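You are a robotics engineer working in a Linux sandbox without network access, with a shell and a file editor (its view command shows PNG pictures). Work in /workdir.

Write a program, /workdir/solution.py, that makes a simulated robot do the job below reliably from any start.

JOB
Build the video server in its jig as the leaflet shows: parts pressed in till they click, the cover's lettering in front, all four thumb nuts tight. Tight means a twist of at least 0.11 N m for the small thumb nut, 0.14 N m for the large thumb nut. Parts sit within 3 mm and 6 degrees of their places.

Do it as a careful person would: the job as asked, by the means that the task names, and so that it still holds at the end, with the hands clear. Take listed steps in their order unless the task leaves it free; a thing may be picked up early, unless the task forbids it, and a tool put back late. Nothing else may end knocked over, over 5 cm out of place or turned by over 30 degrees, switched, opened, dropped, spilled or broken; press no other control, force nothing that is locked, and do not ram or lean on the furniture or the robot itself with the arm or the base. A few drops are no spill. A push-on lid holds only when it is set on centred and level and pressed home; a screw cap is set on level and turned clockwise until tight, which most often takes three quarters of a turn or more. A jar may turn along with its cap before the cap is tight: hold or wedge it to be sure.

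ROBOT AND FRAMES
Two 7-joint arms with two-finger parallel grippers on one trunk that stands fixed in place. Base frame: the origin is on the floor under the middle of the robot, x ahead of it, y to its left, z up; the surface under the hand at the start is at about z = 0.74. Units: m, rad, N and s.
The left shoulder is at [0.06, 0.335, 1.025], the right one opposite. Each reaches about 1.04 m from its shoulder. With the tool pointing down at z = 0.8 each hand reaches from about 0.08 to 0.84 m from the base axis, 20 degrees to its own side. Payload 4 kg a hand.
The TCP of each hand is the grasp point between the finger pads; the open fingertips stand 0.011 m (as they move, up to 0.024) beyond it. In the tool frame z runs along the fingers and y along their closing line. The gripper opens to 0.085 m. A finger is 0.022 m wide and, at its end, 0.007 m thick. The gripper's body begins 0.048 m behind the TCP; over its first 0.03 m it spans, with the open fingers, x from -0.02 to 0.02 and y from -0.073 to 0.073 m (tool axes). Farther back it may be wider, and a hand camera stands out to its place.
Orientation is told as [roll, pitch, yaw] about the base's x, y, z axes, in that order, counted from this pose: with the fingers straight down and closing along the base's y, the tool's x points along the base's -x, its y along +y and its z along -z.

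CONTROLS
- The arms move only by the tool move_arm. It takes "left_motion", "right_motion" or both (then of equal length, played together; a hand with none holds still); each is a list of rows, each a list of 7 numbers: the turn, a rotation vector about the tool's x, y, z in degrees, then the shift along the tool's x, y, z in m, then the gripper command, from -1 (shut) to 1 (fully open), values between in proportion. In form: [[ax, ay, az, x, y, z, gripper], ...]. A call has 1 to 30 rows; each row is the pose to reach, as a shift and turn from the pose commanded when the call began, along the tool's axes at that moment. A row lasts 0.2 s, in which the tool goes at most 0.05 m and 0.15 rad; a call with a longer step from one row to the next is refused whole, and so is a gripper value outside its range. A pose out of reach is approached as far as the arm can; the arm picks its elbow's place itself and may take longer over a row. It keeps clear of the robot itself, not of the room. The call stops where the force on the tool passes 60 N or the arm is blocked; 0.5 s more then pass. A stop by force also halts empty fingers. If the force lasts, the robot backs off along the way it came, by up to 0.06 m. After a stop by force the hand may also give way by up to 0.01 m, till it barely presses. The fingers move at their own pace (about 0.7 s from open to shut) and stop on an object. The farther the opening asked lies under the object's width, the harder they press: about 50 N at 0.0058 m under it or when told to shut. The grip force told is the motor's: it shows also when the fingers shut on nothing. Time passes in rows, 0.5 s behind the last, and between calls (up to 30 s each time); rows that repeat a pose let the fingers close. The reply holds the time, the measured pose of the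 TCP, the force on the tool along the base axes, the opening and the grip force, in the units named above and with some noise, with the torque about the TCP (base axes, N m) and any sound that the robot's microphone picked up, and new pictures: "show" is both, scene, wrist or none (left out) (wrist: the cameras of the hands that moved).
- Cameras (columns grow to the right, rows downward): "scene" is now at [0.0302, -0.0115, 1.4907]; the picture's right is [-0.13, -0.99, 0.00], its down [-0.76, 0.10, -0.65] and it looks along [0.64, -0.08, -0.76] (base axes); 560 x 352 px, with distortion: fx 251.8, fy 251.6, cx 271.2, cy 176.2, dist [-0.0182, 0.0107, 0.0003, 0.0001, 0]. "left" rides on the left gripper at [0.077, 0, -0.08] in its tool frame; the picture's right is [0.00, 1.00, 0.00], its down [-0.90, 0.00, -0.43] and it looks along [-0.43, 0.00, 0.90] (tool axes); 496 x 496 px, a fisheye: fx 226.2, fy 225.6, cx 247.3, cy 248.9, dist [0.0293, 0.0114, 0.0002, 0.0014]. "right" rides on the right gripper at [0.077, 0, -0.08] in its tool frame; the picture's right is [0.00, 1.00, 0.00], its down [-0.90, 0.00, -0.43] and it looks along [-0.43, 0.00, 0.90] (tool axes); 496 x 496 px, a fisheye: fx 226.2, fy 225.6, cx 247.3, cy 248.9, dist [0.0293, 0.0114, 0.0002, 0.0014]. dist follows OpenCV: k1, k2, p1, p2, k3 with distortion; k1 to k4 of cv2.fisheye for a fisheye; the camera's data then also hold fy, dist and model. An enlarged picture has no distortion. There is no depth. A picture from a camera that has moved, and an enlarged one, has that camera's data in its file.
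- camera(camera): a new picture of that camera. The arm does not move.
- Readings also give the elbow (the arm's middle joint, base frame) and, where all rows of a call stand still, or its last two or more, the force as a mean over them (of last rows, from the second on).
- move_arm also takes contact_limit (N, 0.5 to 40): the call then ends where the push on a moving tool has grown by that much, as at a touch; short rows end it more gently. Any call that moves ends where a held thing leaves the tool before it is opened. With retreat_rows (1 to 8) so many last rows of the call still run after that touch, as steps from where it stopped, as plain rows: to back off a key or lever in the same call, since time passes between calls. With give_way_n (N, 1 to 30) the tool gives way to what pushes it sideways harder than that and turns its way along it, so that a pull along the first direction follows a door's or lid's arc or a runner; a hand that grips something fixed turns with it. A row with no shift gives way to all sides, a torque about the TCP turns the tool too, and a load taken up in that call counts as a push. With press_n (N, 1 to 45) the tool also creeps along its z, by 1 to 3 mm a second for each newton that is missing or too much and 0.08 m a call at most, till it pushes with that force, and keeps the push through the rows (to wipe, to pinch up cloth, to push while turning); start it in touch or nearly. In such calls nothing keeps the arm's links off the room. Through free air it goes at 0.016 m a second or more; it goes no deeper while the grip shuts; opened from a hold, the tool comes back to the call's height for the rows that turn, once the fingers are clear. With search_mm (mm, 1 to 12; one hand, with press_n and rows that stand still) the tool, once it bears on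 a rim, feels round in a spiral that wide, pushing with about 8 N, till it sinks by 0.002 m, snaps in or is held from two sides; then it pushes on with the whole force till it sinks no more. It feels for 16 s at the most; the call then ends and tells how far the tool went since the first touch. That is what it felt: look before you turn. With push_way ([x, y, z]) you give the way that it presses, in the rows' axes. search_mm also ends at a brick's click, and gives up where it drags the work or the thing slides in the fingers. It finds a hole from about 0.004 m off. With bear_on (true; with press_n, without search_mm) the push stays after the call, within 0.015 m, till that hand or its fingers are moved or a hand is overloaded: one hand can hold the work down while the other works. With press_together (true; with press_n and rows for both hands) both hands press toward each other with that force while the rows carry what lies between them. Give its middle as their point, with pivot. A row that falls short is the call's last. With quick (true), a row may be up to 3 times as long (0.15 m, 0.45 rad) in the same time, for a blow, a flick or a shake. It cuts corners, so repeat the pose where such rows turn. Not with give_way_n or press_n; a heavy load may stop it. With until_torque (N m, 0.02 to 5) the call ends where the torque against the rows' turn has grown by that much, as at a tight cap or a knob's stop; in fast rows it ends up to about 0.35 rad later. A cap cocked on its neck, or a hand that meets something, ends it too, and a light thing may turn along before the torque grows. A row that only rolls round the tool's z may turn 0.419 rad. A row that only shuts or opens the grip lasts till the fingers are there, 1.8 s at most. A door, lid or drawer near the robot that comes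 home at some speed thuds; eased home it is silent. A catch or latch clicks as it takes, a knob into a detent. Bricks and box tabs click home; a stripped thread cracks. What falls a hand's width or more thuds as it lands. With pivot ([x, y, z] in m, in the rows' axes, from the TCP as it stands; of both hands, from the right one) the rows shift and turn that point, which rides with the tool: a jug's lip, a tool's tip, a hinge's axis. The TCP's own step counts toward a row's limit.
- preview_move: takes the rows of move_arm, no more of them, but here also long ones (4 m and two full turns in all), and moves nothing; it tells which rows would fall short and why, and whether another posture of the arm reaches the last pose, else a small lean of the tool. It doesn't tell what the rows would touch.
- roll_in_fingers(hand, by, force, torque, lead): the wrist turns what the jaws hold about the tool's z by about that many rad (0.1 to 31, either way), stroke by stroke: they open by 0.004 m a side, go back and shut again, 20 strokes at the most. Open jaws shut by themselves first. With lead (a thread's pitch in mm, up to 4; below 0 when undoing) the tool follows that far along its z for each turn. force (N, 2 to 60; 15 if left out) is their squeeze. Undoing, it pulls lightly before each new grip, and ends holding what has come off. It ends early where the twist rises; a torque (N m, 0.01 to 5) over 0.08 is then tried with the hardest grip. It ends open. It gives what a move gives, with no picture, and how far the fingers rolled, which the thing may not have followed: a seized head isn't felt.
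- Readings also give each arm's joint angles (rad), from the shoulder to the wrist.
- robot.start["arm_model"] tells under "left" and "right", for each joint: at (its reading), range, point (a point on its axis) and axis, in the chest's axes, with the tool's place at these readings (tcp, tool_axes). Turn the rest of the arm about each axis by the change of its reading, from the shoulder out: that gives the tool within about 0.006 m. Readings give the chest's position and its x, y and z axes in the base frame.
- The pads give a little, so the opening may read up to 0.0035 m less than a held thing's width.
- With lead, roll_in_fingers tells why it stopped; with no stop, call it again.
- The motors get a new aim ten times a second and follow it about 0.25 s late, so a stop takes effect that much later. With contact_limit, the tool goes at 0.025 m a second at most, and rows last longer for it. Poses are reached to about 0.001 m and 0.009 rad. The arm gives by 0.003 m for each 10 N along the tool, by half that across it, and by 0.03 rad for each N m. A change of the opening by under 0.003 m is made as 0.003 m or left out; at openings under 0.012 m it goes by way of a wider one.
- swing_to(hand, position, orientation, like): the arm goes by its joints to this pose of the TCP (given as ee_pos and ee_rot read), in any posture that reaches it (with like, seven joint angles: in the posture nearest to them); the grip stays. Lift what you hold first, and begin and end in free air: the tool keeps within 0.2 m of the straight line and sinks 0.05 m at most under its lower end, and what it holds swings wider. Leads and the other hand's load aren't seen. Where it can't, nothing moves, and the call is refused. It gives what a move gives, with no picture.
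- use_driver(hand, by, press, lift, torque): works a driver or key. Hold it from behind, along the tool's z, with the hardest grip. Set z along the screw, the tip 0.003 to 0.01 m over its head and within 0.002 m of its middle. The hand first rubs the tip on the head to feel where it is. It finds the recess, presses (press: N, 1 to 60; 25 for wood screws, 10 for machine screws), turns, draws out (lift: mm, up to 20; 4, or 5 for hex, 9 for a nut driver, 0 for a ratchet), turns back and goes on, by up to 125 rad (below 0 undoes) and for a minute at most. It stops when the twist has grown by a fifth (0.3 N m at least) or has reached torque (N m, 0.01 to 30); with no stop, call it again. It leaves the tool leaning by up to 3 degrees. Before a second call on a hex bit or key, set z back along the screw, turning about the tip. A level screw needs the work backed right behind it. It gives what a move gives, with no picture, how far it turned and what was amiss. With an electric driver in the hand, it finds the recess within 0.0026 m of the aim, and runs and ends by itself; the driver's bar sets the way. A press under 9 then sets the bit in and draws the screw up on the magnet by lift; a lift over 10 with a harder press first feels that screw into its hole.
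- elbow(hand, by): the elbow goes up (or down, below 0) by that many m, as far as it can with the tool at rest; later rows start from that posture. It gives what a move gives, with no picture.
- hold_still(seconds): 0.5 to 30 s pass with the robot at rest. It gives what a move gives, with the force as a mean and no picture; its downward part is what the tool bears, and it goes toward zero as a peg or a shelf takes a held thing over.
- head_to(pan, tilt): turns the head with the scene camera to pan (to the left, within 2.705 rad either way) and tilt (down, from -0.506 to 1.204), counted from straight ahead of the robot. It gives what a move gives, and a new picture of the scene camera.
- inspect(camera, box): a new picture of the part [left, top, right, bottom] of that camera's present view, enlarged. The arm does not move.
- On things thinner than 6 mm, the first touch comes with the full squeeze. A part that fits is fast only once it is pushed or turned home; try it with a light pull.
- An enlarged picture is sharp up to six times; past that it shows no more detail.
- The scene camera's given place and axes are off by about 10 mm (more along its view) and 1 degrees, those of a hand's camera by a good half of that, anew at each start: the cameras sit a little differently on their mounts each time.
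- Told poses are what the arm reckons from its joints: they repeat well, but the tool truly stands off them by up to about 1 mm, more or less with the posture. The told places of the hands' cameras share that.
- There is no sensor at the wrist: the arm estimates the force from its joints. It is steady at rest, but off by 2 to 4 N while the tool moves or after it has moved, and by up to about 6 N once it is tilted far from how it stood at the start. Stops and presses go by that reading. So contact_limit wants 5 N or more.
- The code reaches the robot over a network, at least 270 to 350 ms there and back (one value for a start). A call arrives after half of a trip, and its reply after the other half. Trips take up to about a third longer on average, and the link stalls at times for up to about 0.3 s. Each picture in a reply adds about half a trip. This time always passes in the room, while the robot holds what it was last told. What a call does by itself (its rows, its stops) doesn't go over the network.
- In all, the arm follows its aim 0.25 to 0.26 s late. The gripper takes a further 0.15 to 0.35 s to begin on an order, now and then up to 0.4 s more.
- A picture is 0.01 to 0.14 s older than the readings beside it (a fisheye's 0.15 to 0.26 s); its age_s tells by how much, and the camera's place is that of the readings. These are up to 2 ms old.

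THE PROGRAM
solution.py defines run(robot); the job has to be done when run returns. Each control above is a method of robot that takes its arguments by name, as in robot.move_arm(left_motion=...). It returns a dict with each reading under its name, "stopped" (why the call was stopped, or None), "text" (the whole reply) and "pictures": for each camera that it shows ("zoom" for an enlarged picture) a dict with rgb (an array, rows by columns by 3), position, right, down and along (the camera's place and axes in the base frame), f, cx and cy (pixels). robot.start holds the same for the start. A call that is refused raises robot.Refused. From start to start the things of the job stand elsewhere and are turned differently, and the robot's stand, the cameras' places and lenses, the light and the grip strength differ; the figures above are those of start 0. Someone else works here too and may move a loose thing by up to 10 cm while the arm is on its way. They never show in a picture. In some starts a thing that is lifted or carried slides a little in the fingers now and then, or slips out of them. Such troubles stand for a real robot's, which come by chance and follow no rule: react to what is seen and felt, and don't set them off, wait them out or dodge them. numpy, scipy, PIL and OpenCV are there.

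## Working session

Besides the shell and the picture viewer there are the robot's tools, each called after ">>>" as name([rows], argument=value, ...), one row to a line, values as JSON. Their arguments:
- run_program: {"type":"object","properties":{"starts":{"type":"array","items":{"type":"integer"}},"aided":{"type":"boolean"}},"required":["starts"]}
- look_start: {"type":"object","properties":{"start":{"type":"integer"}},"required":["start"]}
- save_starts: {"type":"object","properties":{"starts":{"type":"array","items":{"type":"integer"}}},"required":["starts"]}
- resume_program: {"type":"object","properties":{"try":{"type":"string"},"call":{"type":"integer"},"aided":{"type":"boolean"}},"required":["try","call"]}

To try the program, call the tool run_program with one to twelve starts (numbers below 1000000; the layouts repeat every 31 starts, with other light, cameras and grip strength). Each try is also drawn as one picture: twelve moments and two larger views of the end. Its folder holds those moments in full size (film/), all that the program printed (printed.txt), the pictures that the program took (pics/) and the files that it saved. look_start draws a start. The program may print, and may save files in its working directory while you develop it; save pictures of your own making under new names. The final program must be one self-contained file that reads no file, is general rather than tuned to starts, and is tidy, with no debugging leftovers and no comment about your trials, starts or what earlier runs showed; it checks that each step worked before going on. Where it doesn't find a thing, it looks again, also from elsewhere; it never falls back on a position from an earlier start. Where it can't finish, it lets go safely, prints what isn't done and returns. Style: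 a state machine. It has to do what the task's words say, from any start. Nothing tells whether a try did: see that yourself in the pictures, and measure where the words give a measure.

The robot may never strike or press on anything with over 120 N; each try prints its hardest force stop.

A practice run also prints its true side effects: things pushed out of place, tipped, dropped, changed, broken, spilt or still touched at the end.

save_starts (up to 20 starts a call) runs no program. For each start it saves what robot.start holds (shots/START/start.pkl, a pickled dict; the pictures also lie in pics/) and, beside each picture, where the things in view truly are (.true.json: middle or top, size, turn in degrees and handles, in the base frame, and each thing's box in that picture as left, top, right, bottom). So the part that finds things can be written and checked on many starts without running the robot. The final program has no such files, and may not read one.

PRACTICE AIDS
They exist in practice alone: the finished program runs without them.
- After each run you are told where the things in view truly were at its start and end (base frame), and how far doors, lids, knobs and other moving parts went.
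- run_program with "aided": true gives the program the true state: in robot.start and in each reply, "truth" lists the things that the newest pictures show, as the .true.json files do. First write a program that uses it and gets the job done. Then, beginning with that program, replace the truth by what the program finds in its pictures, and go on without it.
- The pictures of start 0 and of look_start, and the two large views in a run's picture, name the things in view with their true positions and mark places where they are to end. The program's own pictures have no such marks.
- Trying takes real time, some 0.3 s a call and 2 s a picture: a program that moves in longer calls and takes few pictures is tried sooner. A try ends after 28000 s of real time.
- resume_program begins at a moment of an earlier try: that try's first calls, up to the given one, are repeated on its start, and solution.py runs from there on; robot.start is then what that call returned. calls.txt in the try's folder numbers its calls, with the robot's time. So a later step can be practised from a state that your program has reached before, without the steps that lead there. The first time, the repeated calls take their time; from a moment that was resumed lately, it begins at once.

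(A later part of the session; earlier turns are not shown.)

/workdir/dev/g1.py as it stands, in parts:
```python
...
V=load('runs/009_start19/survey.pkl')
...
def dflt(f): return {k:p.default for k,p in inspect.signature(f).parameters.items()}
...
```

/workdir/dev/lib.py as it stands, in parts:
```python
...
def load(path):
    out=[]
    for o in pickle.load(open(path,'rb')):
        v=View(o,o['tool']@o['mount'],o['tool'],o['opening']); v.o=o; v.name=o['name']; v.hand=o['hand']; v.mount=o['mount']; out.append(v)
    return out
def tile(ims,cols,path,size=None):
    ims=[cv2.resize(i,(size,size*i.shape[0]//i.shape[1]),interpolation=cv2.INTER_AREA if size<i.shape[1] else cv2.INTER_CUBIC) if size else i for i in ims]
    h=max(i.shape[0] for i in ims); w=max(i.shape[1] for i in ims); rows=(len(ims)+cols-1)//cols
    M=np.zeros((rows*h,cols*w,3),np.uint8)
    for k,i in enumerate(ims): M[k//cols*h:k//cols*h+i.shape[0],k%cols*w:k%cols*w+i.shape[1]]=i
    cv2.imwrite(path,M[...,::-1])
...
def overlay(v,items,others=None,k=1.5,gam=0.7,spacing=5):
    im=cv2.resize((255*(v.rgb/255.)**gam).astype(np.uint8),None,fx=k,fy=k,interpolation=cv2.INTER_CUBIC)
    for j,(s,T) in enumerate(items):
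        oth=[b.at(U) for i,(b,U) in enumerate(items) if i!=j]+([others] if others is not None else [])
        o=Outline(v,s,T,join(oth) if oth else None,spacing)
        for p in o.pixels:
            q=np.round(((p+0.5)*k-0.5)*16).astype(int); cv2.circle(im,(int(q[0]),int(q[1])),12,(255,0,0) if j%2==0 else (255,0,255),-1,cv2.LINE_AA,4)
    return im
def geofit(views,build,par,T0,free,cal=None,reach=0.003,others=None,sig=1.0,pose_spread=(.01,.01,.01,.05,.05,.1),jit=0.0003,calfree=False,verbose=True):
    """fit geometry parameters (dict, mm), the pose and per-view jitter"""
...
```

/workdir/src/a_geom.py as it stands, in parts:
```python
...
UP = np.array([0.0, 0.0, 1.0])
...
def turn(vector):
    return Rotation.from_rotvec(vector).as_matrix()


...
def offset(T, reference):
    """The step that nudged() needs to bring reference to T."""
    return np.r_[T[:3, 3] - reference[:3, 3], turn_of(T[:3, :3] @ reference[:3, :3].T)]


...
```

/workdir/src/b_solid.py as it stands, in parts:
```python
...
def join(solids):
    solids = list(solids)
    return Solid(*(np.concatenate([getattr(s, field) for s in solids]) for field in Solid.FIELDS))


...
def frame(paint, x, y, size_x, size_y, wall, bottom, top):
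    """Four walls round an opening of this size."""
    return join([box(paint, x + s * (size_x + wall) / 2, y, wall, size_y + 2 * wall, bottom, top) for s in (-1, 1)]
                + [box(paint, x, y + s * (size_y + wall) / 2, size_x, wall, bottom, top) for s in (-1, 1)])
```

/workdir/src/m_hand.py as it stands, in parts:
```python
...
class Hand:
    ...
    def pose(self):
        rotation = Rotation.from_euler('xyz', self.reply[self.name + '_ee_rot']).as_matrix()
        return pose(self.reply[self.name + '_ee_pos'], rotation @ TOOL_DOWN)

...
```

```bash
cd /workdir; cat dev/lib.py dev/g1.py dev/g2.py dev/e2.py dev/mont.py
```

```text
import pickle,glob,sys,os,time
_ns=globals()
for _f in sorted(glob.glob('/workdir/src/*.py')): exec(compile(open(_f).read(),_f,'exec'),_ns)
np.set_printoptions(precision=4,suppress=True,linewidth=200)
def load(path):
    out=[]
    for o in pickle.load(open(path,'rb')):
        v=View(o,o['tool']@o['mount'],o['tool'],o['opening']); v.o=o; v.name=o['name']; v.hand=o['hand']; v.mount=o['mount']; out.append(v)
    return out
def tile(ims,cols,path,size=None):
    ims=[cv2.resize(i,(size,size*i.shape[0]//i.shape[1]),interpolation=cv2.INTER_AREA if size<i.shape[1] else cv2.INTER_CUBIC) if size else i for i in ims]
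    h=max(i.shape[0] for i in ims); w=max(i.shape[1] for i in ims); rows=(len(ims)+cols-1)//cols
    M=np.zeros((rows*h,cols*w,3),np.uint8)
    for k,i in enumerate(ims): M[k//cols*h:k//cols*h+i.shape[0],k%cols*w:k%cols*w+i.shape[1]]=i
    cv2.imwrite(path,M[...,::-1])
def ortho(v,T,ax,off,x0,x1,y0,y1,res=0.00033,grid=0.01,gam=0.7):
    xs=np.arange(x0,x1,res); ys=np.arange(y0,y1,res); X,Y=np.meshgrid(xs,ys)
    P=np.zeros(X.shape+(3,)); P[...,ax[0]]=X; P[...,ax[1]]=Y; P[...,3-ax[0]-ax[1]]=off
    uv=v.project(apply(T,P)).astype(np.float32)
    im=cv2.remap(v.rgb,uv[...,0],uv[...,1],cv2.INTER_CUBIC)
    im=(255*(im/255.)**gam).astype(np.uint8)
    for x in np.arange(np.ceil(x0/grid)*grid,x1-res,grid):
        u=int(round((x-x0)/res)); im[::6,u]=(255,0,0); cv2.putText(im,f'{x*1000:.0f}',(u+2,12),0,0.35,(255,0,0),1)
    for y in np.arange(np.ceil(y0/grid)*grid,y1-res,grid):
        u=int(round((y-y0)/res)); im[u,::6]=(255,0,0); cv2.putText(im,f'{y*1000:.0f}',(2,u-2),0,0.35,(255,0,0),1)
    return im
def overlay(v,items,others=None,k=1.5,gam=0.7,spacing=5):
    im=cv2.resize((255*(v.rgb/255.)**gam).astype(np.uint8),None,fx=k,fy=k,interpolation=cv2.INTER_CUBIC)
    for j,(s,T) in enumerate(items):
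        oth=[b.at(U) for i,(b,U) in enumerate(items) if i!=j]+([others] if others is not None else [])
        o=Outline(v,s,T,join(oth) if oth else None,spacing)
        for p in o.pixels:
            q=np.round(((p+0.5)*k-0.5)*16).astype(int); cv2.circle(im,(int(q[0]),int(q[1])),12,(255,0,0) if j%2==0 else (255,0,255),-1,cv2.LINE_AA,4)
    return im
def geofit(views,build,par,T0,free,cal=None,reach=0.003,others=None,sig=1.0,pose_spread=(.01,.01,.01,.05,.05,.1),jit=0.0003,calfree=False,verbose=True):
    """fit geometry parameters (dict, mm), the pose and per-view jitter"""
    par=dict(par); n=len(views); names=list(free)
    D=np.eye(4) if cal is None else cal
    sp=np.r_[pose_spread,[0.01]*6 if calfree else [1e-7]*6,[jit]*(3*n)]
    def mk(i): 
        v=views[i]
        return lambda x:(shifted(v.tool@v.mount@nudged(D,x[6:12]),x[12+3*i:15+3*i]),nudged(T0,x[:6]))
    pl=[mk(i) for i in range(n)]
    x,sc=adjust([(v,build(**par),others,p) for v,p in zip(views,pl)],sp,reach)
    p0=dict(par)
    seen=lambda p,x:(lambda c,T:inverse(c)@T)(*p(x))
    for width in [1.2,0.8,0.8,0.6,0.5,0.4,0.4] if names else []:
        S=build(**par); dS=[build(**{**par,k:par[k]+0.01}) for k in names]
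        O=[]
        for v,p in zip(views,pl):
            v.pose,T=p(x); scale=v.f/np.linalg.norm(T[:3,3]-v.pose[:3,3])
            o=Outline(v,S,T,others,4); o.search(seen(p,x),max(4,1.3*width*MM*scale)); 
            loc=np.einsum('ni,nij->nj',o.points-S.centre[o.owners],S.axes[o.owners])/S.half[o.owners]
            o.dp=np.stack([(d.centre[o.owners]+np.einsum('nij,nj->ni',d.axes[o.owners],loc*d.half[o.owners])-o.points)/0.01 for d in dS],2)
            O.append((o,p,max(0.9,0.5*width*MM*scale)))
        for it in range(4):
            g=np.array([par[k]-p0[k] for k in names])
            A=np.diag(1/np.r_[sp,[sig]*len(names)]**2); b=-A@np.r_[x,g]
            for o,p,spread in O:
                now=seen(p,x); ap,tr,_=o.misfit(now,spread)
                ch=np.stack([offset(seen(p,x+st),now) for st in np.eye(len(x))*1e-6],1)/1e-6
                sl=o.slopes(now); J=np.c_[sl@ch,np.einsum('ni,nik->nk',sl[:,:3]@now[:3,:3],o.dp)]
                A+=J.T@(J*tr[:,None]); b+=J.T@(tr*ap)
            d=np.linalg.solve(A,b); x=x+d[:len(x)]
            for k,e in zip(names,d[len(x):]): par[k]+=e
            for o,p,_ in O: o.points=o.points+o.dp@d[len(x):]
        sc=np.concatenate([o.misfit(seen(p,x),1.3*s)[2] for o,p,s in O]).mean()
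    for v,p in zip(views,pl): v.pose=p(x)[0]
    T=nudged(T0,x[:6])
    if verbose:
        print('score',round(sc,3),'pos',T[:3,3],'rot',np.degrees(turn_of(T)),'jit',np.round(np.abs(x[12:]).max()*1000,2))
        print({k:round(float(par[k]),2) for k in names})
    return par,T,nudged(D,x[6:12]),x
from lib import *
V=load('runs/009_start19/survey.pkl')
x=np.load('dev/cal19r.npy'); D=pose(x[:3],turn(x[3:]))
def board(pw=100,pl=114,pt=2,dx=-42,dy=-14.5,dw=3.4,dl=69,dh=8,wall=2.5,nx=-8,ny=-43.7,nw=37,nl=7,nh=8,px=8,py=41,pa=29,pb=17,ph=7,cx=-4,cy=0,cw=41,ch=7,cs=28,ct=2.5,
          ox=41.5,oy=18,ow=15,ol=64,oh=16,h1x=-32,h1y=34,h2x=32,h2y=-41,ring=10,hole=5.2,chip=2.8,c1x=-44.5,c1y=47.5,c2x=-18.5,c2y=47.5,c3x=-32.5,c3y=-.5,c4x=-8,c4y=-31,c5x=26,c5y=-24,c6y=-6,c7y=12,c8x=44,c8y=-52):
    return join([box('green',0,0,pw,pl,0,pt),frame('black',dx,dy,dw,dl,wall,pt,dh),frame('cream',nx,ny,nw,nl,wall,pt,nh),frame('white',px,py,pa,pb,wall,pt,ph),frame('black',cx,cy,cw,cw,wall,pt,ch),
      box('steel',cx,cy,cs,cs,pt,ct),box('steel',ox,oy,ow,ol,pt,oh)]+[rod('brass',a,b,ring,pt,pt+.05)+rod('hole',a,b,hole,pt,pt+.1) for a,b in((h1x,h1y),(h2x,h2y))]+
      [box('black',a,b,c,d,pt,chip) for a,b,c,d in((c1x,c1y,6,8),(c2x,c2y,6,6),(c3x,c3y,4,14),(c4x,c4y,14,6),(c5x,c5y,8,8),(c5x,c6y,6,10),(c5x,c7y,6,12),(c8x,c8y,6,6))])
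import inspect
def dflt(f): return {k:p.default for k,p in inspect.signature(f).parameters.items()}
def chassis(bt=3,lw=109,ll=209,lt=2,lh=9,sd=9,sh=8,td=4,th=17,pd=8,py=100,ph=88,tip=4.5,top=98,r1=-35,r2=-91,rw=2,rl=60,rh=7,jw=121,jl=221,jt=4,jh=4,
    s1x=-42,s1y=23.5,s2x=-38,s2y=-10.5,s3x=-8,s3y=-8,s4x=-4,s4y=35,s5x=8,s5y=76,s6x=38,s6y=80,t1x=-32,t1y=69,t2x=32,t2y=-6):
    return join([box('steel',0,0,120,220,0,bt),frame('steel',0,0,lw,ll,lt,bt,lh),frame('cream',0,0,jw,jl,jt,0,jh)]+
      [rod('brass',a,b,sd,bt,sh) for a,b in((s1x,s1y),(s2x,s2y),(s3x,s3y),(s4x,s4y),(s5x,s5y),(s6x,s6y),(t1x,t1y),(t2x,t2y))]+
      [rod('steel',a,b,td,sh,th) for a,b in((t1x,t1y),(t2x,t2y))]+[rod('steel',0,s*py,pd,bt,ph)+rod('steel',0,s*py,tip,ph,top) for s in(-1,1)]+[box('steel',0,r,rl,rw,bt,rh) for r in(r1,r2)])
if __name__=='__main__':
    t=time.time()
    p=dflt(chassis); p,T,D,x=geofit(V[:12],chassis,p,pose([0.58,-0.07,0.748]),list(p),D,calfree=True,pose_spread=(.01,.01,1e-5,.003,.003,.1),sig=2)
    print(offset(D,np.eye(4)),time.time()-t); print(x[12:].reshape(-1,3)*1000)
    np.save('dev/D19r.npy',D)
    tile([overlay(V[i],[(chassis(**p),T)]) for i in (0,4,7,8)],2,'v/a.png')
    p=dflt(board); p,T,_,x=geofit(V[12:16],board,p,pose([0.73,-0.04,0.758]),[k for k in p if k not in('pw','pl')],D,sig=2)
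from g1 import *
MAT=box('mat',655,-70,310,740,740,748)
D=np.load('dev/D19r.npy'); v=V[0]
D=inverse(v.tool@v.mount)@shifted(v.tool@v.mount@D,[0,0,-0.0053])
def chassis(bt=2,lw=109,ll=209,lt=2.4,lh=8,sd=9.5,sh=9.5,td=4.4,th=21,pd=7.2,py=100,ph=86.5,tip=5,top=98,r1=-35,r2=-91,rw=2,rl=60,rh=6,jw=123,jl=223,jt=4.4,jh=2,rod_=rod):
    return join([box('plain',0,0,120,220,-3,bt),frame('steel',0,0,lw,ll,lt,bt,lh),frame('cream',0,0,jw,jl,jt,-5,jh)]+
      [rod('brass',a,b,sd,bt,sh) for a,b in((-42,25),(-38,-10),(-8,-8),(-4,35),(8,76),(38,80),(-32,70),(32,-6))]+
      [rod('steel',a,b,td,sh,th) for a,b in((-32,70),(32,-6))]+[rod('steel',0,s*py,pd,bt,ph)+rod('steel',0,s*py,tip,ph,top) for s in(-1,1)]+[box('steel',0,r,rl,rw,bt,rh) for r in(r1,r2)])
p=dflt(board); p.update(pt=1.6,dy=-14,dl=68.7,dh=8.1,ny=-43,nw=36.7,nl=6.6,nh=8.1,ph=6.6,ch=8,ct=3.5,ox=42,ow=16,oh=15.6,h1y=35,chip=2.4,c1x=-44,c1y=48,c2x=-18,c2y=48,c3x=-32,c3y=0)
pb=p
pc=dflt(chassis); del pc['rod_']
sp=np.r_[[.003,.003,1e-5,1e-4,1e-4,.02]*2,[.01]*6,[.0004]*48]
pl=lambda i,k,T0:(lambda x:(shifted(V[i].tool@V[i].mount@nudged(D,x[12:18]),x[18+3*i:21+3*i]),nudged(T0,x[k:k+6])))
ch=chassis(**pc); ch=ch[(ch.paint=='brass')|(ch.paint=='plain')]
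C=pose([0.58,-0.07,0.748]); B=pose([0.73,-0.04,0.758])
x,sc=adjust([(V[i],ch,MAT,pl(i,0,C)) for i in range(12)]+[(V[i],board(**pb),MAT,pl(i,6,B)) for i in range(12,16)],sp,0.004)
print(sc,x[:12]*1000,'\n',x[18:].reshape(-1,3).T*1000); D=nudged(D,x[12:18]); print(offset(D,np.eye(4))); np.save('dev/D19r2.npy',D)
for it in range(2):
    pc,T,_,x=geofit(V[:12],chassis,pc,C,[k for k in pc if k!='py'],D,pose_spread=(.01,.01,1e-5,.003,.003,.1),sig=1,reach=0.0015)
ims=[]
for i,(u,v_) in ((4,(330,0)),(8,(0,230)),(8,(330,230))):
    ims.append(overlay(V[i],[(chassis(**pc),T)],k=3,spacing=7)[v_*3:v_*3+490,u*3:u*3+490])
def sink(w=40,top=20,gap_=1.7,span=17.4,pp=16,pd=3.6,pt=25,base=3):
    ys=np.linspace(-span,span,11)
    return join([box('steel',0,0,w,w,0,top)]+[box('hole',0,y,w+.1,gap_,base,top+.05) for y in ys]+[rod('steel',a*pp,b*pp,pd,top,pt) for a in(-1,1) for b in(-1,1)])
K=dict(sig=1,pose_spread=(.01,.01,.0003,.003,.003,.1),reach=0.0015,others=MAT)
p=dflt(sink); p,T,_,x=geofit(V[16:20],sink,p,pose([0.78,-0.139,0.748],turn(UP*np.radians(-13))),list(p),D,**K)
ims+=[overlay(V[i],[(sink(**p),T)],k=1,spacing=6) for i in (16,17)]
def cage(l=107,w=52,h=30,sl=101,sw=16,sy=15,fl=2):
    wall=w/2-sy-sw/2; ew=(l-sl)/2
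    return join([box('teal',0,0,l,w,0,fl),box('teal',0,0,l,2*sy-sw,fl,h)]+[box('teal',0,s*(w-wall)/2,l,wall,fl,h)+box('teal',s*(l-ew)/2,0,ew,w,fl,h) for s in(-1,1)])
p=dflt(cage); p,T,_,x=geofit(V[20:24],cage,p,pose([0.73,-0.25,0.748]),list(p),D,**K)
def disks(l=100,w=15,h=70,bl=60,hl=102,hw=17,ht=2.5,hh=6):
    return join([box('steel',0,s*30,l,w,0,h)+box('black',0,s*30,bl,w,h,h+.1)+frame('cream',0,s*30,hl,hw,ht,0,hh) for s in(-1,1)])
p=dflt(disks); p,T,_,x=geofit(V[24:28],disks,p,pose([0.735,-0.36,0.748]),list(p),D,**K)
ims+=[overlay(V[i],[(disks(**p),T)],k=1,spacing=6) for i in (25,)]
def fan(w=40,h=10,ring=35,hub=12,hp=16,hd=4.5):
    return join([box('black',0,0,w,w,0,h),rod('hole',0,0,ring,h,h+.05),rod('cream',0,0,hub,h,h+.1)]+[rod('hole',a*hp,b*hp,hd,h,h+.05) for a in(-1,1) for b in(-1,1)])
p=dflt(fan); p,T,_,x=geofit(V[28:32],fan,p,pose([0.568,-0.351,0.748],turn(UP*np.radians(-31))),list(p),D,**K)
def nut(d=18,h=12,hd=5): return rod('steel',0,0,d,0,h)+rod('hole',0,0,hd,h,h+.05)
p=dflt(nut); p,T,_,x=geofit(V[32:34],nut,p,pose([0.617,-0.226,0.748]),list(p),D,**K)
tile(ims,3,'v/a.png')
tile([V[i].rgb for i in (36,37,40,41,46,47,50,51,52,53,55,59)],4,'v/b.png',380)
import pickle
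def cube(c,r): return np.array(c)+r*np.array([[1,0,0],[-1,0,0],[0,1,0],[0,-1,0],[0,0,1],[0,0,-1.]])
def run(robot):
    R=Hand(robot,'right'); L=Hand(robot,'left')
    T={}
    for t in robot.start['truth']: T.setdefault(t['name'],t)
    out=[]
    def rec(name,A,v):
        out.append(dict(name=name,hand=A.name,rgb=v.rgb,f=v.f,cx=v.centre[0],cy=v.centre[1],tool=v.tool,mount=A.told_mount,opening=v.opening,other=(L if A is R else R).pose,other_opening=(L if A is R else R).opening))
        pickle.dump(out,open('survey.pkl','wb'))
    def survey(A,name,c,rad,yaws,h,lean=0.0,zmin=0.87):
        c=np.array(c); rd=unit((c-A.kinematics.shoulder)*[1,1,0])
        for yaw in yaws:
            for k in (0,0.1,0.2,0.3,0.4,0.5):
                Rt=tool_rotation(yaw,np.cross(rd,UP)*k)@turn([0,lean,0])
                P=pose(c-Rt[:,2]*h+Rt[:,0]*(0.077-(h+0.08)*0.478),Rt)
                if A.kinematics.margin(P)>0.2: break
            else: print('skip',name,yaw); continue
            up=lambda Q: pose([Q[0,3],Q[1,3],max(Q[2,3],zmin)],Q[:3,:3])
            ok=A.move(up(A.pose),up(P),P)
            if not ok: print('short',name,yaw,gap(A.pose,P))
            print(name,[t['centre'] for t in A.reply['truth'] if t['name']=='server cover']) if name=='cover' else 0
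            rec(name,A,A.look(cube(c,rad),0.0))
    Y=(0,-1.57,-3.14,1.57)
    L.move(pose([0.4,0.35,1.05],TOOL_DOWN))
    survey(R,'chassis',[0.58,-0.07,0.77],0.13,Y,0.14,zmin=0.9)
    survey(R,'chassisL',[0.58,-0.02,0.77],0.07,Y,0.12,zmin=0.9)
    survey(R,'chassisR',[0.58,-0.13,0.77],0.07,Y,0.12,zmin=0.9)
    survey(R,'board',T['main board']['centre'],0.075,Y,0.12,zmin=0.89)
    survey(R,'sink',T['heat sink']['centre'],0.035,Y,0.09)
    survey(R,'cage',T['disk cage']['centre'],0.07,Y,0.11)
    survey(R,'disk',[0.735,-0.36,0.783],0.08,Y,0.11)
    survey(R,'fan',T['cooling fan']['centre'],0.03,Y,0.07)
    survey(R,'lnut',T['large thumb nut']['centre'],0.02,Y[:2],0.06)
    R.move(pose([0.5,-0.3,0.92],R.pose[:3,:3]),pose([0.45,-0.3,1.0],TOOL_DOWN))
    survey(L,'snut',[0.58,0.13,0.753],0.02,Y[:2],0.06,zmin=0.9)
    survey(L,'mem',T['memory module']['centre'],0.045,Y,0.12,zmin=0.9)
    survey(L,'net',T['network card']['centre'],0.035,Y,0.08,zmin=0.9)
    survey(L,'holder',[0.61,0.19,0.75],0.035,Y[:2],0.12,zmin=0.9)
    survey(L,'pow',T['power block']['centre'],0.03,Y,0.12,zmin=0.9)
    survey(L,'cover',[0.74,0.165,0.81],0.14,Y,0.14,zmin=0.93)
    L.move(pose([0.55,0.2,1.0],L.pose[:3,:3]))
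    L.move(pose([0.55,0.2,1.0],tool_rotation(0)))
    Rr=tool_rotation(-1.57)@turn([0,-1.13,0])
    Rr=tool_rotation(1.57,[1.13,0,0])
    R.move(pose([0.5,-0.2,1.0],TOOL_DOWN))
    print(R.kinematics.margin(pose([0.52,-0.06,1.03],Rr)), R.move(pose([0.52,-0.06,1.03],Rr)))
    for yaw in (-1.57,-3.14):
        L.move(pose([0.52,0.15,0.98],tool_rotation(yaw)))
        for w in (0.085,0.045,0.015,0):
            L.set_opening(w)
            rec('grip',R,R.look(cube([0.52,0.15,1.04],0.10),0.0))
            if yaw==-1.57: rec('own',L,L.look(apply(L.pose,cube([0,0,0],0.06)),0.0))
    pickle.dump(out,open('survey.pkl','wb'))
    print([(i,o['name']) for i,o in enumerate(out) if i==0 or out[i-1]['name']!=o['name']])
import sys,cv2,numpy as np
# mont.py out cols [r] [sN] files
out=sys.argv[1]; cols=int(sys.argv[2]); a=sys.argv[3:]
rot=False; size=None
if a[0]=='r': rot=True; a=a[1:]
if a[0][0]=='s' and a[0][1:].isdigit(): size=int(a[0][1:]); a=a[1:]
ims=[]
for f in a:
    im=cv2.imread(f)
    if rot: im=im[::-1,::-1].copy()
    if size: 
        k=size/max(im.shape[:2]); im=cv2.resize(im,None,fx=k,fy=k,interpolation=cv2.INTER_AREA if k<1 else cv2.INTER_CUBIC)
    cv2.putText(im,f.split('/')[-1][:-4],(3,12),0,0.4,(0,0,255),1)
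    ims.append(im)
h=max(i.shape[0] for i in ims); w=max(i.shape[1] for i in ims)
rows=(len(ims)+cols-1)//cols
M=np.zeros((rows*h,cols*w,3),np.uint8)
for k,i in enumerate(ims): M[k//cols*h:k//cols*h+i.shape[0],k%cols*w:k%cols*w+i.shape[1]]=i
cv2.imwrite(out,M)
```

View /workdir/v/b.png

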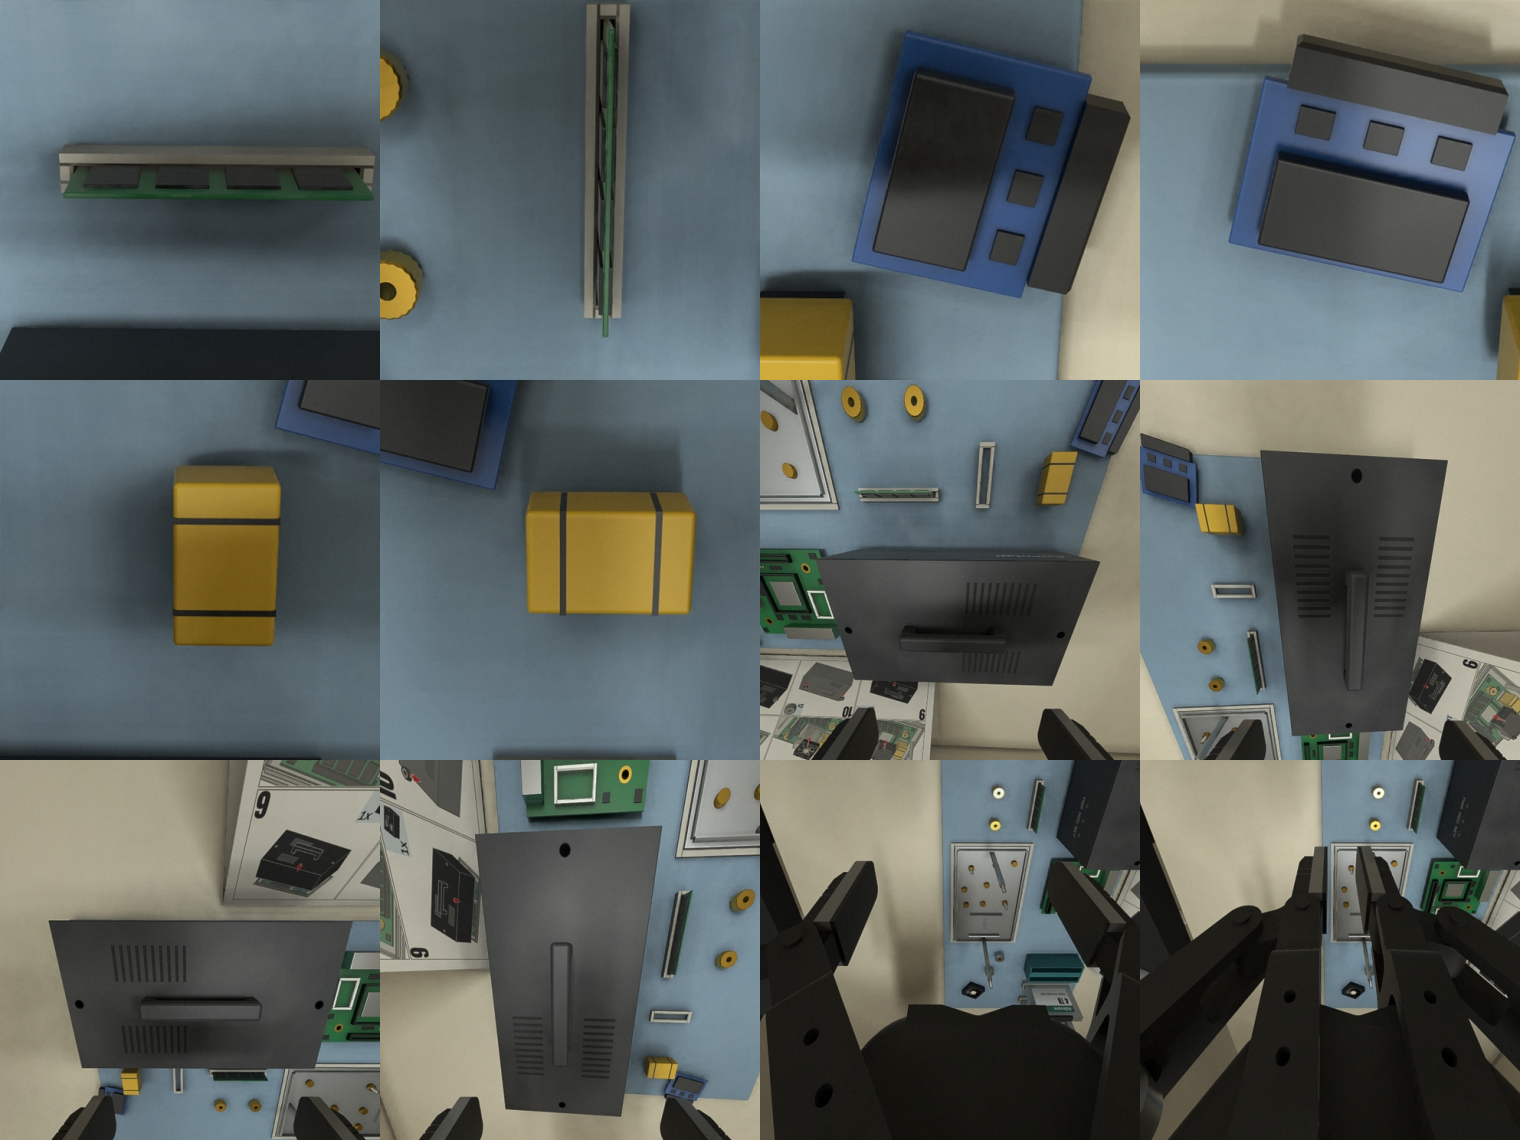

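```bash
cd /workdir; ls shots/0 shots/0/pics start0/pics; python3 - <<'E'
import json,glob
for f in sorted(glob.glob('shots/0/pics/*scene*.true.json')):
    d=json.load(open(f))
    for t in (d if isinstance(d,list) else d.get('things',d)): print(t)
E
cat tab.py; python3 dev/mont.py v/c.png 2 s800 shots/0/pics/*scene.png shots/3/pics/*scene.png shots/12/pics/*scene.png shots/19/pics/*scene.png
```

```text
shots/0:
pics
start.pkl

shots/0/pics:
000_left.json
000_left.png
000_left.true.json
000_right.json
000_right.png
000_right.true.json
000_scene.json
000_scene.png
000_scene.true.json

start0/pics:
000_left.json
000_left.png
000_right.json
000_right.png
000_scene.json
000_scene.png
{'name': 'main board', 'centre': [0.742, -0.051, 0.766], 'size': [0.114, 0.1, 0.016], 'yaw': 89.0, 'tilt': 0, 'foot_top_z': [0.758, 0.774], 'box': [246, 149, 276, 170]}
{'name': 'server cover', 'centre': [0.74, 0.165, 0.804], 'size': [0.22, 0.12, 0.113], 'yaw': -90.0, 'tilt': 0, 'foot_top_z': [0.748, 0.861], 'box': [172, 137, 235, 180]}
{'name': 'small thumb nut', 'centre': [0.58, 0.08, 0.753], 'size': [0.015, 0.015, 0.011], 'yaw': -90.0, 'tilt': 0, 'foot_top_z': [0.748, 0.759]}
{'name': 'small thumb nut', 'centre': [0.593, 0.116, 0.753], 'size': [0.015, 0.015, 0.011], 'yaw': -134.0, 'tilt': 0, 'foot_top_z': [0.748, 0.759]}
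{'name': 'heat sink', 'centre': [0.715, -0.16, 0.76], 'size': [0.04, 0.04, 0.025], 'yaw': -90.0, 'tilt': 0, 'foot_top_z': [0.748, 0.773], 'box': [283, 155, 294, 167]}
{'name': 'memory module', 'centre': [0.635, 0.11, 0.763], 'size': [0.068, 0.003, 0.03], 'yaw': -90.0, 'tilt': 0, 'foot_top_z': [0.748, 0.778], 'box': [209, 180, 229, 185]}
{'name': 'network card', 'centre': [0.546, 0.303, 0.752], 'size': [0.01, 0.044, 0.04], 'yaw': 108.0, 'tilt': 105, 'foot_top_z': [0.738, 0.766], 'box': [156, 205, 169, 218]}
{'name': 'power block', 'centre': [0.616, 0.316, 0.752], 'size': [0.02, 0.032, 0.026], 'yaw': 84.0, 'tilt': 65, 'foot_top_z': [0.738, 0.767], 'box': [156, 189, 167, 200]}
{'name': 'cooling fan', 'centre': [0.63, -0.411, 0.753], 'size': [0.04, 0.04, 0.01], 'yaw': -49.0, 'tilt': 0, 'foot_top_z': [0.748, 0.758], 'box': [349, 166, 364, 179]}
{'name': 'disk cage', 'centre': [0.751, -0.252, 0.763], 'size': [0.052, 0.107, 0.03], 'yaw': 117.0, 'tilt': 0, 'foot_top_z': [0.748, 0.778], 'box': [304, 144, 323, 165]}
{'name': 'small disk', 'centre': [0.735, -0.33, 0.783], 'size': [0.015, 0.1, 0.07], 'yaw': -90.0, 'tilt': 0, 'foot_top_z': [0.748, 0.818], 'box': [323, 139, 337, 164]}
{'name': 'small disk', 'centre': [0.735, -0.39, 0.783], 'size': [0.015, 0.1, 0.07], 'yaw': -90.0, 'tilt': 0, 'foot_top_z': [0.748, 0.818], 'box': [343, 148, 352, 162]}
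{'name': 'large thumb nut', 'centre': [0.6, -0.225, 0.754], 'size': [0.018, 0.018, 0.012], 'yaw': -90.0, 'tilt': 0, 'foot_top_z': [0.748, 0.76], 'box': [308, 180, 314, 186]}
{'name': 'large thumb nut', 'centre': [0.6, -0.275, 0.754], 'size': [0.018, 0.018, 0.012], 'yaw': -90.0, 'tilt': 0, 'foot_top_z': [0.748, 0.76], 'box': [322, 179, 328, 184]}
{'name': 'server chassis', 'centre': [0.58, -0.07, 0.797], 'size': [0.22, 0.12, 0.098], 'yaw': -90.0, 'tilt': 0, 'foot_top_z': [0.748, 0.846], 'box': [239, 172, 304, 209]}
{'name': 'server kit board', 'centre': [0.655, -0.07, 0.749], 'size': [0.74, 0.31, 0.018], 'yaw': -90.0, 'tilt': 0, 'foot_top_z': [0.74, 0.758], 'box': [162, 144, 377, 224]}
import json,glob,collections
T=collections.defaultdict(list)
for s in sorted(int(x.split('/')[1]) for x in glob.glob('shots/*')):
    seen={}
    for c in ('scene','left','right'):
        for t in json.load(open(f'shots/{s}/pics/000_{c}.true.json'))['things']:
            seen[(t['name'],tuple(t['centre']))]=t
    for k,t in seen.items(): T[t['name']].append((s,t))
for n,l in T.items():
    print(n)
    for s,t in l: print('  ',s,t['centre'],t['size'],t['yaw'],t['tilt'],t['foot_top_z'],{k:v for k,v in t.items() if k not in('name','centre','size','yaw','tilt','foot_top_z','box')})
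```

View /workdir/v/c.png

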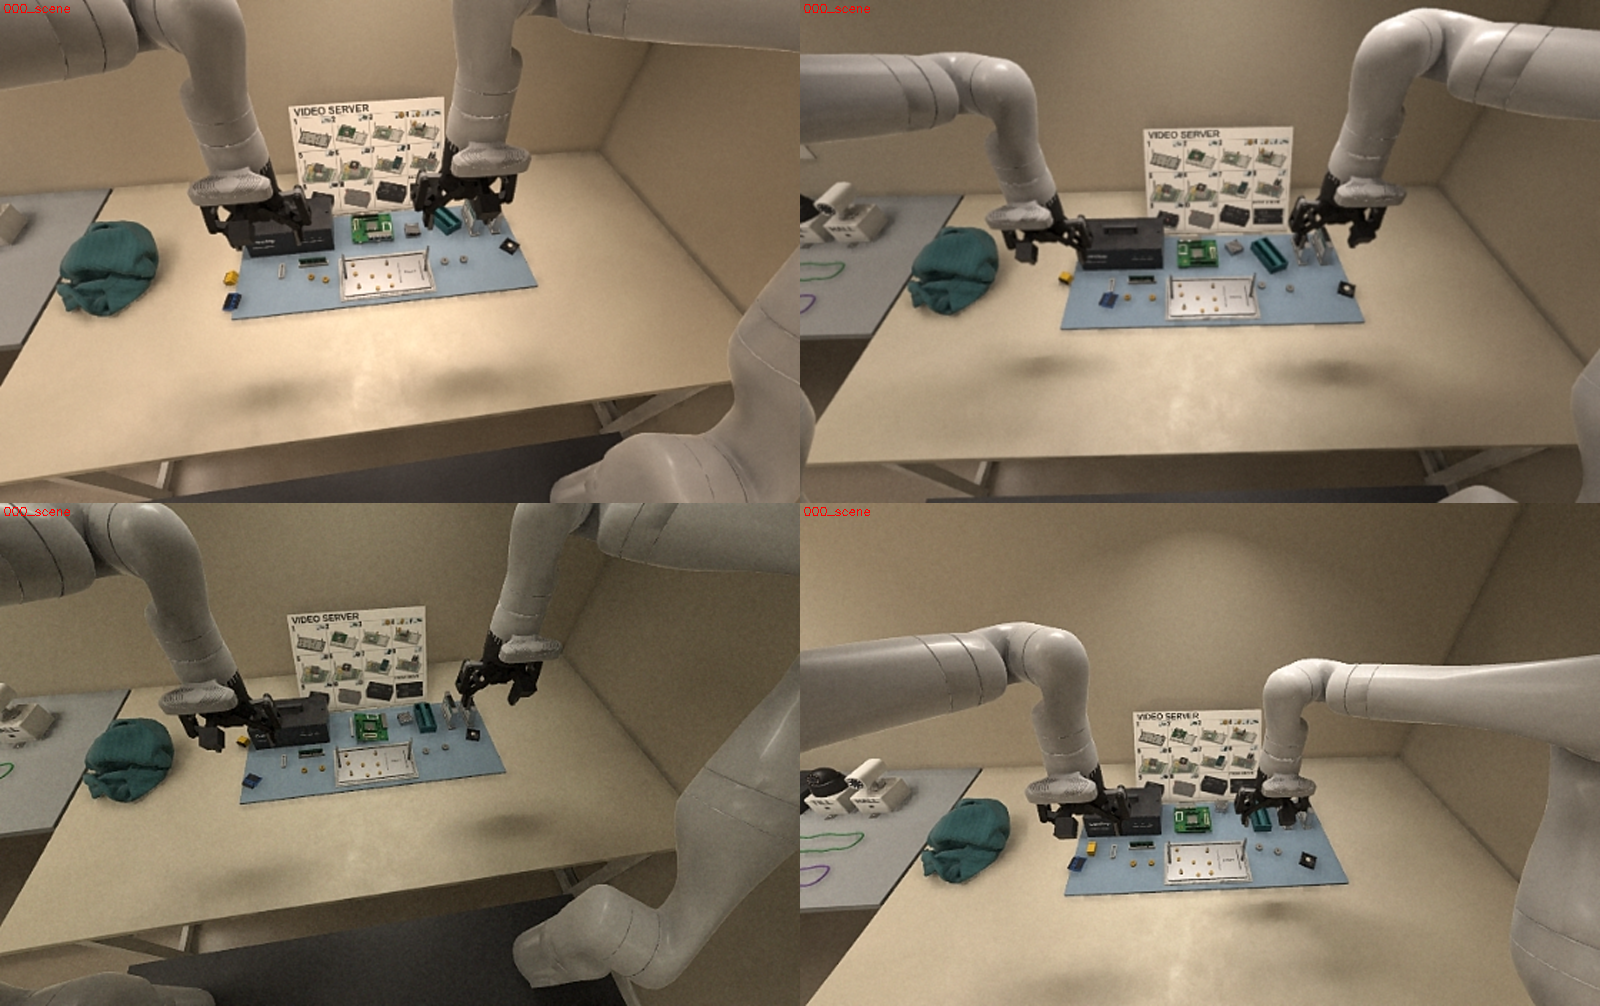

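```bash
cd /workdir; python3 tab.py | awk '/^[a-z]/{n=$0; print; next} {print}' | sed 's/{}//' | python3 -c "
import sys,re
cur=None
for l in sys.stdin:
    l=l.rstrip()
    if not l.startswith(' '): cur=l; 
    if cur in ('network card','power block','main board','server chassis','server cover','heat sink','cooling fan','disk cage'):
        if l.startswith(' '):
            m=re.match(r'\s+(\d+) \[(.*?)\] \[(.*?)\] (\S+) (\S+)',l); print(f'{m[1]}:({m[2].replace(\" \",\"\")}) {float(m[4]):.0f}/{m[5]}',end='; ')
        else: print('\n'+l)
"
```

```text
main board
0:(0.742,-0.051,0.766) 89/0; 1:(0.73,-0.04,0.766) -90/0; 2:(0.73,-0.04,0.766) -90/0; 3:(0.73,-0.04,0.766) -90/0; 4:(0.73,-0.09,0.766) -90/0; 5:(0.734,-0.027,0.766) 13/0; 6:(0.73,-0.04,0.766) -90/0; 7:(0.73,-0.04,0.766) -90/0; 8:(0.73,-0.04,0.766) -90/0; 9:(0.73,-0.04,0.766) -90/0; 10:(0.751,-0.028,0.766) 99/0; 11:(0.73,-0.04,0.766) -90/0; 12:(0.719,-0.076,0.765) 179/10; 13:(0.73,-0.04,0.766) -90/0; 14:(0.729,-0.017,0.766) 171/0; 15:(0.73,-0.04,0.766) -90/0; 16:(0.73,-0.04,0.766) -90/0; 17:(0.73,-0.04,0.766) -90/0; 18:(0.73,-0.04,0.766) -90/0; 19:(0.73,-0.04,0.766) -90/0; 
server cover
0:(0.74,0.165,0.804) -90/0; 1:(0.74,0.165,0.804) -90/0; 2:(0.74,0.165,0.804) -90/0; 3:(0.74,0.165,0.804) -90/0; 4:(0.74,0.115,0.804) -90/0; 5:(0.74,0.165,0.804) -90/0; 6:(0.74,0.165,0.804) -90/0; 7:(0.74,0.165,0.804) -90/0; 8:(0.74,0.165,0.804) -90/0; 9:(0.74,0.165,0.804) -90/0; 10:(0.74,0.165,0.804) -90/0; 11:(0.74,0.165,0.804) -90/0; 12:(0.74,0.165,0.804) -90/0; 13:(0.74,0.165,0.804) -90/0; 14:(0.74,0.165,0.804) -90/0; 15:(0.74,0.165,0.804) -90/0; 16:(0.74,0.165,0.804) -90/0; 17:(0.74,0.165,0.804) -90/0; 18:(0.74,0.165,0.804) -90/0; 19:(0.74,0.165,0.804) -90/0; 
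heat sink
0:(0.715,-0.16,0.76) -90/0; 1:(0.749,-0.166,0.76) 157/0; 2:(0.715,-0.16,0.76) -90/0; 3:(0.746,-0.146,0.76) 115/0; 4:(0.699,-0.211,0.76) 119/0; 5:(0.715,-0.16,0.76) -90/0; 6:(0.703,-0.137,0.76) -5/0; 7:(0.704,-0.147,0.76) 103/0; 8:(0.705,-0.183,0.76) 43/0; 9:(0.742,-0.137,0.76) 99/0; 10:(0.715,-0.16,0.76) -90/0; 11:(0.746,-0.155,0.76) 109/0; 12:(0.738,-0.187,0.76) -169/0; 13:(0.689,-0.183,0.76) 84/0; 14:(0.744,-0.134,0.76) 12/0; 15:(0.707,-0.182,0.76) 144/0; 16:(0.735,-0.186,0.76) -17/0; 17:(0.758,-0.15,0.76) -147/0; 18:(0.694,-0.148,0.76) 102/0; 19:(0.78,-0.139,0.76) -103/0; 
network card
0:(0.546,0.303,0.752) 108/105; 1:(0.693,0.315,0.749) 90/75; 2:(0.573,0.171,0.753) -67/90; 3:(0.577,0.192,0.753) 75/90; 4:(0.582,0.124,0.753) -146/90; 5:(0.579,0.201,0.753) 144/90; 6:(0.602,0.276,0.753) 29/90; 7:(0.573,0.192,0.753) 62/90; 8:(0.69,0.297,0.753) 96/90; 9:(0.619,0.227,0.753) 39/90; 10:(0.581,0.229,0.753) 39/90; 11:(0.576,0.201,0.753) 171/90; 12:(0.565,0.274,0.753) 149/90; 13:(0.628,0.297,0.753) 41/90; 14:(0.629,0.237,0.753) 6/90; 15:(0.553,0.302,0.749) 89/102; 16:(0.592,0.288,0.753) 50/90; 17:(0.566,0.299,0.753) 53/90; 18:(0.577,0.202,0.753) -32/90; 19:(0.587,0.285,0.753) 76/90; 
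power block
0:(0.616,0.316,0.752) 84/65; 1:(0.584,0.293,0.758) 108/90; 2:(0.633,0.231,0.758) -145/90; 3:(0.649,0.315,0.754) 90/82; 4:(0.573,0.229,0.758) 56/90; 5:(0.608,0.284,0.758) -30/90; 6:(0.569,0.178,0.758) 127/90; 7:(0.654,0.232,0.758) -172/90; 8:(0.6,0.251,0.758) -16/90; 9:(0.565,0.193,0.758) -54/90; 10:(0.627,0.25,0.761) -90/0; 11:(0.597,0.283,0.758) 52/90; 12:(0.713,0.315,0.754) 90/81; 13:(0.574,0.295,0.758) 82/90; 14:(0.566,0.28,0.758) -34/90; 15:(0.64,0.229,0.758) 29/90; 16:(0.674,0.319,0.753) 114/64; 17:(0.608,0.227,0.758) -31/90; 18:(0.572,0.275,0.758) -164/90; 19:(0.627,0.25,0.761) -90/0; 
cooling fan
0:(0.63,-0.411,0.753) -49/0; 1:(0.807,-0.438,0.753) 86/0; 2:(0.613,-0.413,0.753) 2/0; 3:(0.595,-0.422,0.753) 153/0; 4:(0.63,-0.427,0.753) -153/0; 5:(0.607,-0.417,0.753) 96/0; 6:(0.548,-0.352,0.753) 41/0; 7:(0.602,-0.376,0.753) -109/0; 8:(0.745,-0.443,0.752) -37/15; 9:(0.644,-0.446,0.752) -25/15; 10:(0.813,-0.448,0.751) 106/17; 11:(0.792,-0.437,0.753) 92/0; 12:(0.646,-0.385,0.753) -110/0; 13:(0.682,-0.436,0.753) -157/0; 14:(0.586,-0.384,0.753) 61/0; 15:(0.633,-0.408,0.753) 113/0; 16:(0.584,-0.341,0.753) 170/0; 17:(0.608,-0.431,0.753) -40/0; 18:(0.602,-0.367,0.753) -144/0; 19:(0.568,-0.351,0.753) -31/0; 
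disk cage
0:(0.751,-0.252,0.763) 117/0; 1:(0.73,-0.25,0.763) -90/0; 2:(0.73,-0.25,0.763) -90/0; 3:(0.711,-0.238,0.763) -67/0; 4:(0.73,-0.3,0.763) -90/0; 5:(0.716,-0.253,0.763) 172/0; 6:(0.743,-0.266,0.763) -71/0; 7:(0.73,-0.25,0.763) -90/0; 8:(0.707,-0.259,0.763) -83/0; 9:(0.73,-0.25,0.763) -90/0; 10:(0.73,-0.25,0.763) -90/0; 11:(0.73,-0.25,0.763) -90/0; 12:(0.73,-0.25,0.763) -90/0; 13:(0.73,-0.25,0.763) -90/0; 14:(0.73,-0.25,0.763) -90/0; 15:(0.73,-0.25,0.763) -90/0; 16:(0.73,-0.25,0.763) -90/0; 17:(0.73,-0.25,0.763) -90/0; 18:(0.763,-0.171,0.763) -1/0; 19:(0.73,-0.25,0.763) -90/0; 
server chassis
0:(0.58,-0.07,0.797) -90/0; 1:(0.58,-0.07,0.797) -90/0; 2:(0.58,-0.07,0.797) -90/0; 3:(0.58,-0.07,0.797) -90/0; 4:(0.58,-0.12,0.797) -90/0; 5:(0.58,-0.07,0.797) -90/0; 6:(0.58,-0.07,0.797) -90/0; 7:(0.58,-0.07,0.797) -90/0; 8:(0.58,-0.07,0.797) -90/0; 9:(0.58,-0.07,0.797) -90/0; 10:(0.58,-0.07,0.797) -90/0; 11:(0.58,-0.07,0.797) -90/0; 12:(0.58,-0.07,0.797) -90/0; 13:(0.58,-0.07,0.797) -90/0; 14:(0.58,-0.07,0.797) -90/0; 15:(0.58,-0.07,0.797) -90/0; 16:(0.58,-0.07,0.797) -90/0; 17:(0.58,-0.07,0.797) -90/0; 18:(0.58,-0.07,0.797) -90/0; 19:(0.58,-0.07,0.797) -90/0; 
```

```bash
cd /workdir; cat > dev/g3.py <<'E'
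from g1 import *
MAT=box('mat',655,-70,310,740,740,748)
def power(l=32,w=20,top=26,fl=28,fw=16,fh=6,sx=9,sw=1.2):
    return join([box('yellow',0,0,l,w,fh,top),box('black',0,0,fl,fw,0,fh)]+[box('black',s*sx,0,sw,w+.1,fh,top+.05) for s in(-1,1)])
def mem(l=68,t=1.2,top=30,cl=12,ct=3,c0=12,c1=24,p1=8,p2=24,hl=70,hw=5,ht=2.4,hh=7):
    return join([box('green',0,0,t,l,0,top),frame('cream',0,0,hw,hl,ht,0,hh)]+[box('black',0,s*p,ct,cl,c0,c1) for s in(-1,1) for p in(p1,p2)])
def net(l=44,t=1.6,top=40,b0=8,fl=36,fw=6,fh=8,ml=35,mw=10,m0=20,m1=37,cw=5.5,ct=3.2,c0=11,c1=16.5,cp=12):
    return join([box('blue',0,0,l,t,b0,top),box('black',0,0,fl,fw,0,fh),box('black',0,0,ml,mw,m0,m1)]+[box('black',s*cp,0,cw,ct,c0,c1) for s in(-1,0,1)])
def holder(l=38,w=8,t=2.4,h=7): return frame('cream',0,0,l,w,t,0,h)
def snut(d=15,h=11,hd=5): return rod('brass',0,0,d,0,h)+rod('hole',0,0,hd,h,h+.05)
def cover(w=120,l=220,h=86,hl=80,hw=14,top=113,h0=105,hd=7,hy=100,leg=8):
    return join([box('black',0,0,w,l,0,h),box('black',0,0,hw,hl,h0,top)]+[rod('hole',0,s*hy,hd,h,h+.05) for s in(-1,1)])
if __name__=='__main__':
    D=np.eye(4)
    P0=pose([0.627,0.25,0.748])
    for reach in (0.012,0.004):
        p=dflt(power); p,T,D,x=geofit(V[46:50],power,p,P0,['sx','sw'] if reach<.01 else [],D,calfree=True,reach=reach,pose_spread=(.003,.003,1e-5,.001,.001,.05),others=MAT,jit=0.0002)
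        print(offset(D,np.eye(4)))
    np.save('dev/D19l.npy',D)
    ims=[overlay(V[i],[(power(**p),T)],k=1) for i in range(46,50)]
    def show(i,s,T): 
        V[i].pose=V[i].tool@V[i].mount@D; return overlay(V[i],[(s,T)],k=1)
    ims+=[show(i,mem(),pose([0.635,0.11,0.748])) for i in (36,37)]
    N=pose([0.587,0.285,0.753],turn(UP*np.radians(76))@turn([0,np.pi/2,0])@turn(UP*np.pi/2))@pose([0,0,-.02])
    ims+=[show(i,net(),N) for i in (40,41)]
    ims+=[show(i,holder(),pose([0.61,0.19,0.748])) for i in (44,45)]
    ims+=[show(i,snut(),pose([0.58,0.13,0.748])) for i in (34,35)]
    tile(ims,4,'v/a.png',400)
E
python3 dev/g3.py; tail -30 runs/009_start19/printed.txt | cut -c1-250
```

```text
score 0.891 pos [0.6277 0.2504 0.748 ] rot [ 0.0002 -0.0055 -0.1719] jit 0.16
{}
[-0.0061  0.0082  0.0064  0.0075 -0.0013 -0.0008]
score 0.894 pos [0.6277 0.2504 0.748 ] rot [ 0.0011 -0.0276 -0.1615] jit 0.24
{'sx': 9.1, 'sw': 1.26}
[-0.0061  0.0079  0.0057  0.0054 -0.0015 -0.001 ]
cover [[0.74, 0.165, 0.804]]
cover [[0.74, 0.165, 0.804]]
cover [[0.74, 0.165, 0.804]]
cover [[0.74, 0.165, 0.804]]
1.0 True
[(0, 'chassis'), (4, 'chassisL'), (8, 'chassisR'), (12, 'board'), (16, 'sink'), (20, 'cage'), (24, 'disk'), (28, 'fan'), (32, 'lnut'), (34, 'snut'), (36, 'mem'), (40, 'net'), (44, 'holder'), (46, 'pow'), (50, 'cover'), (54, 'grip'), (55, 'own'), (56,
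```

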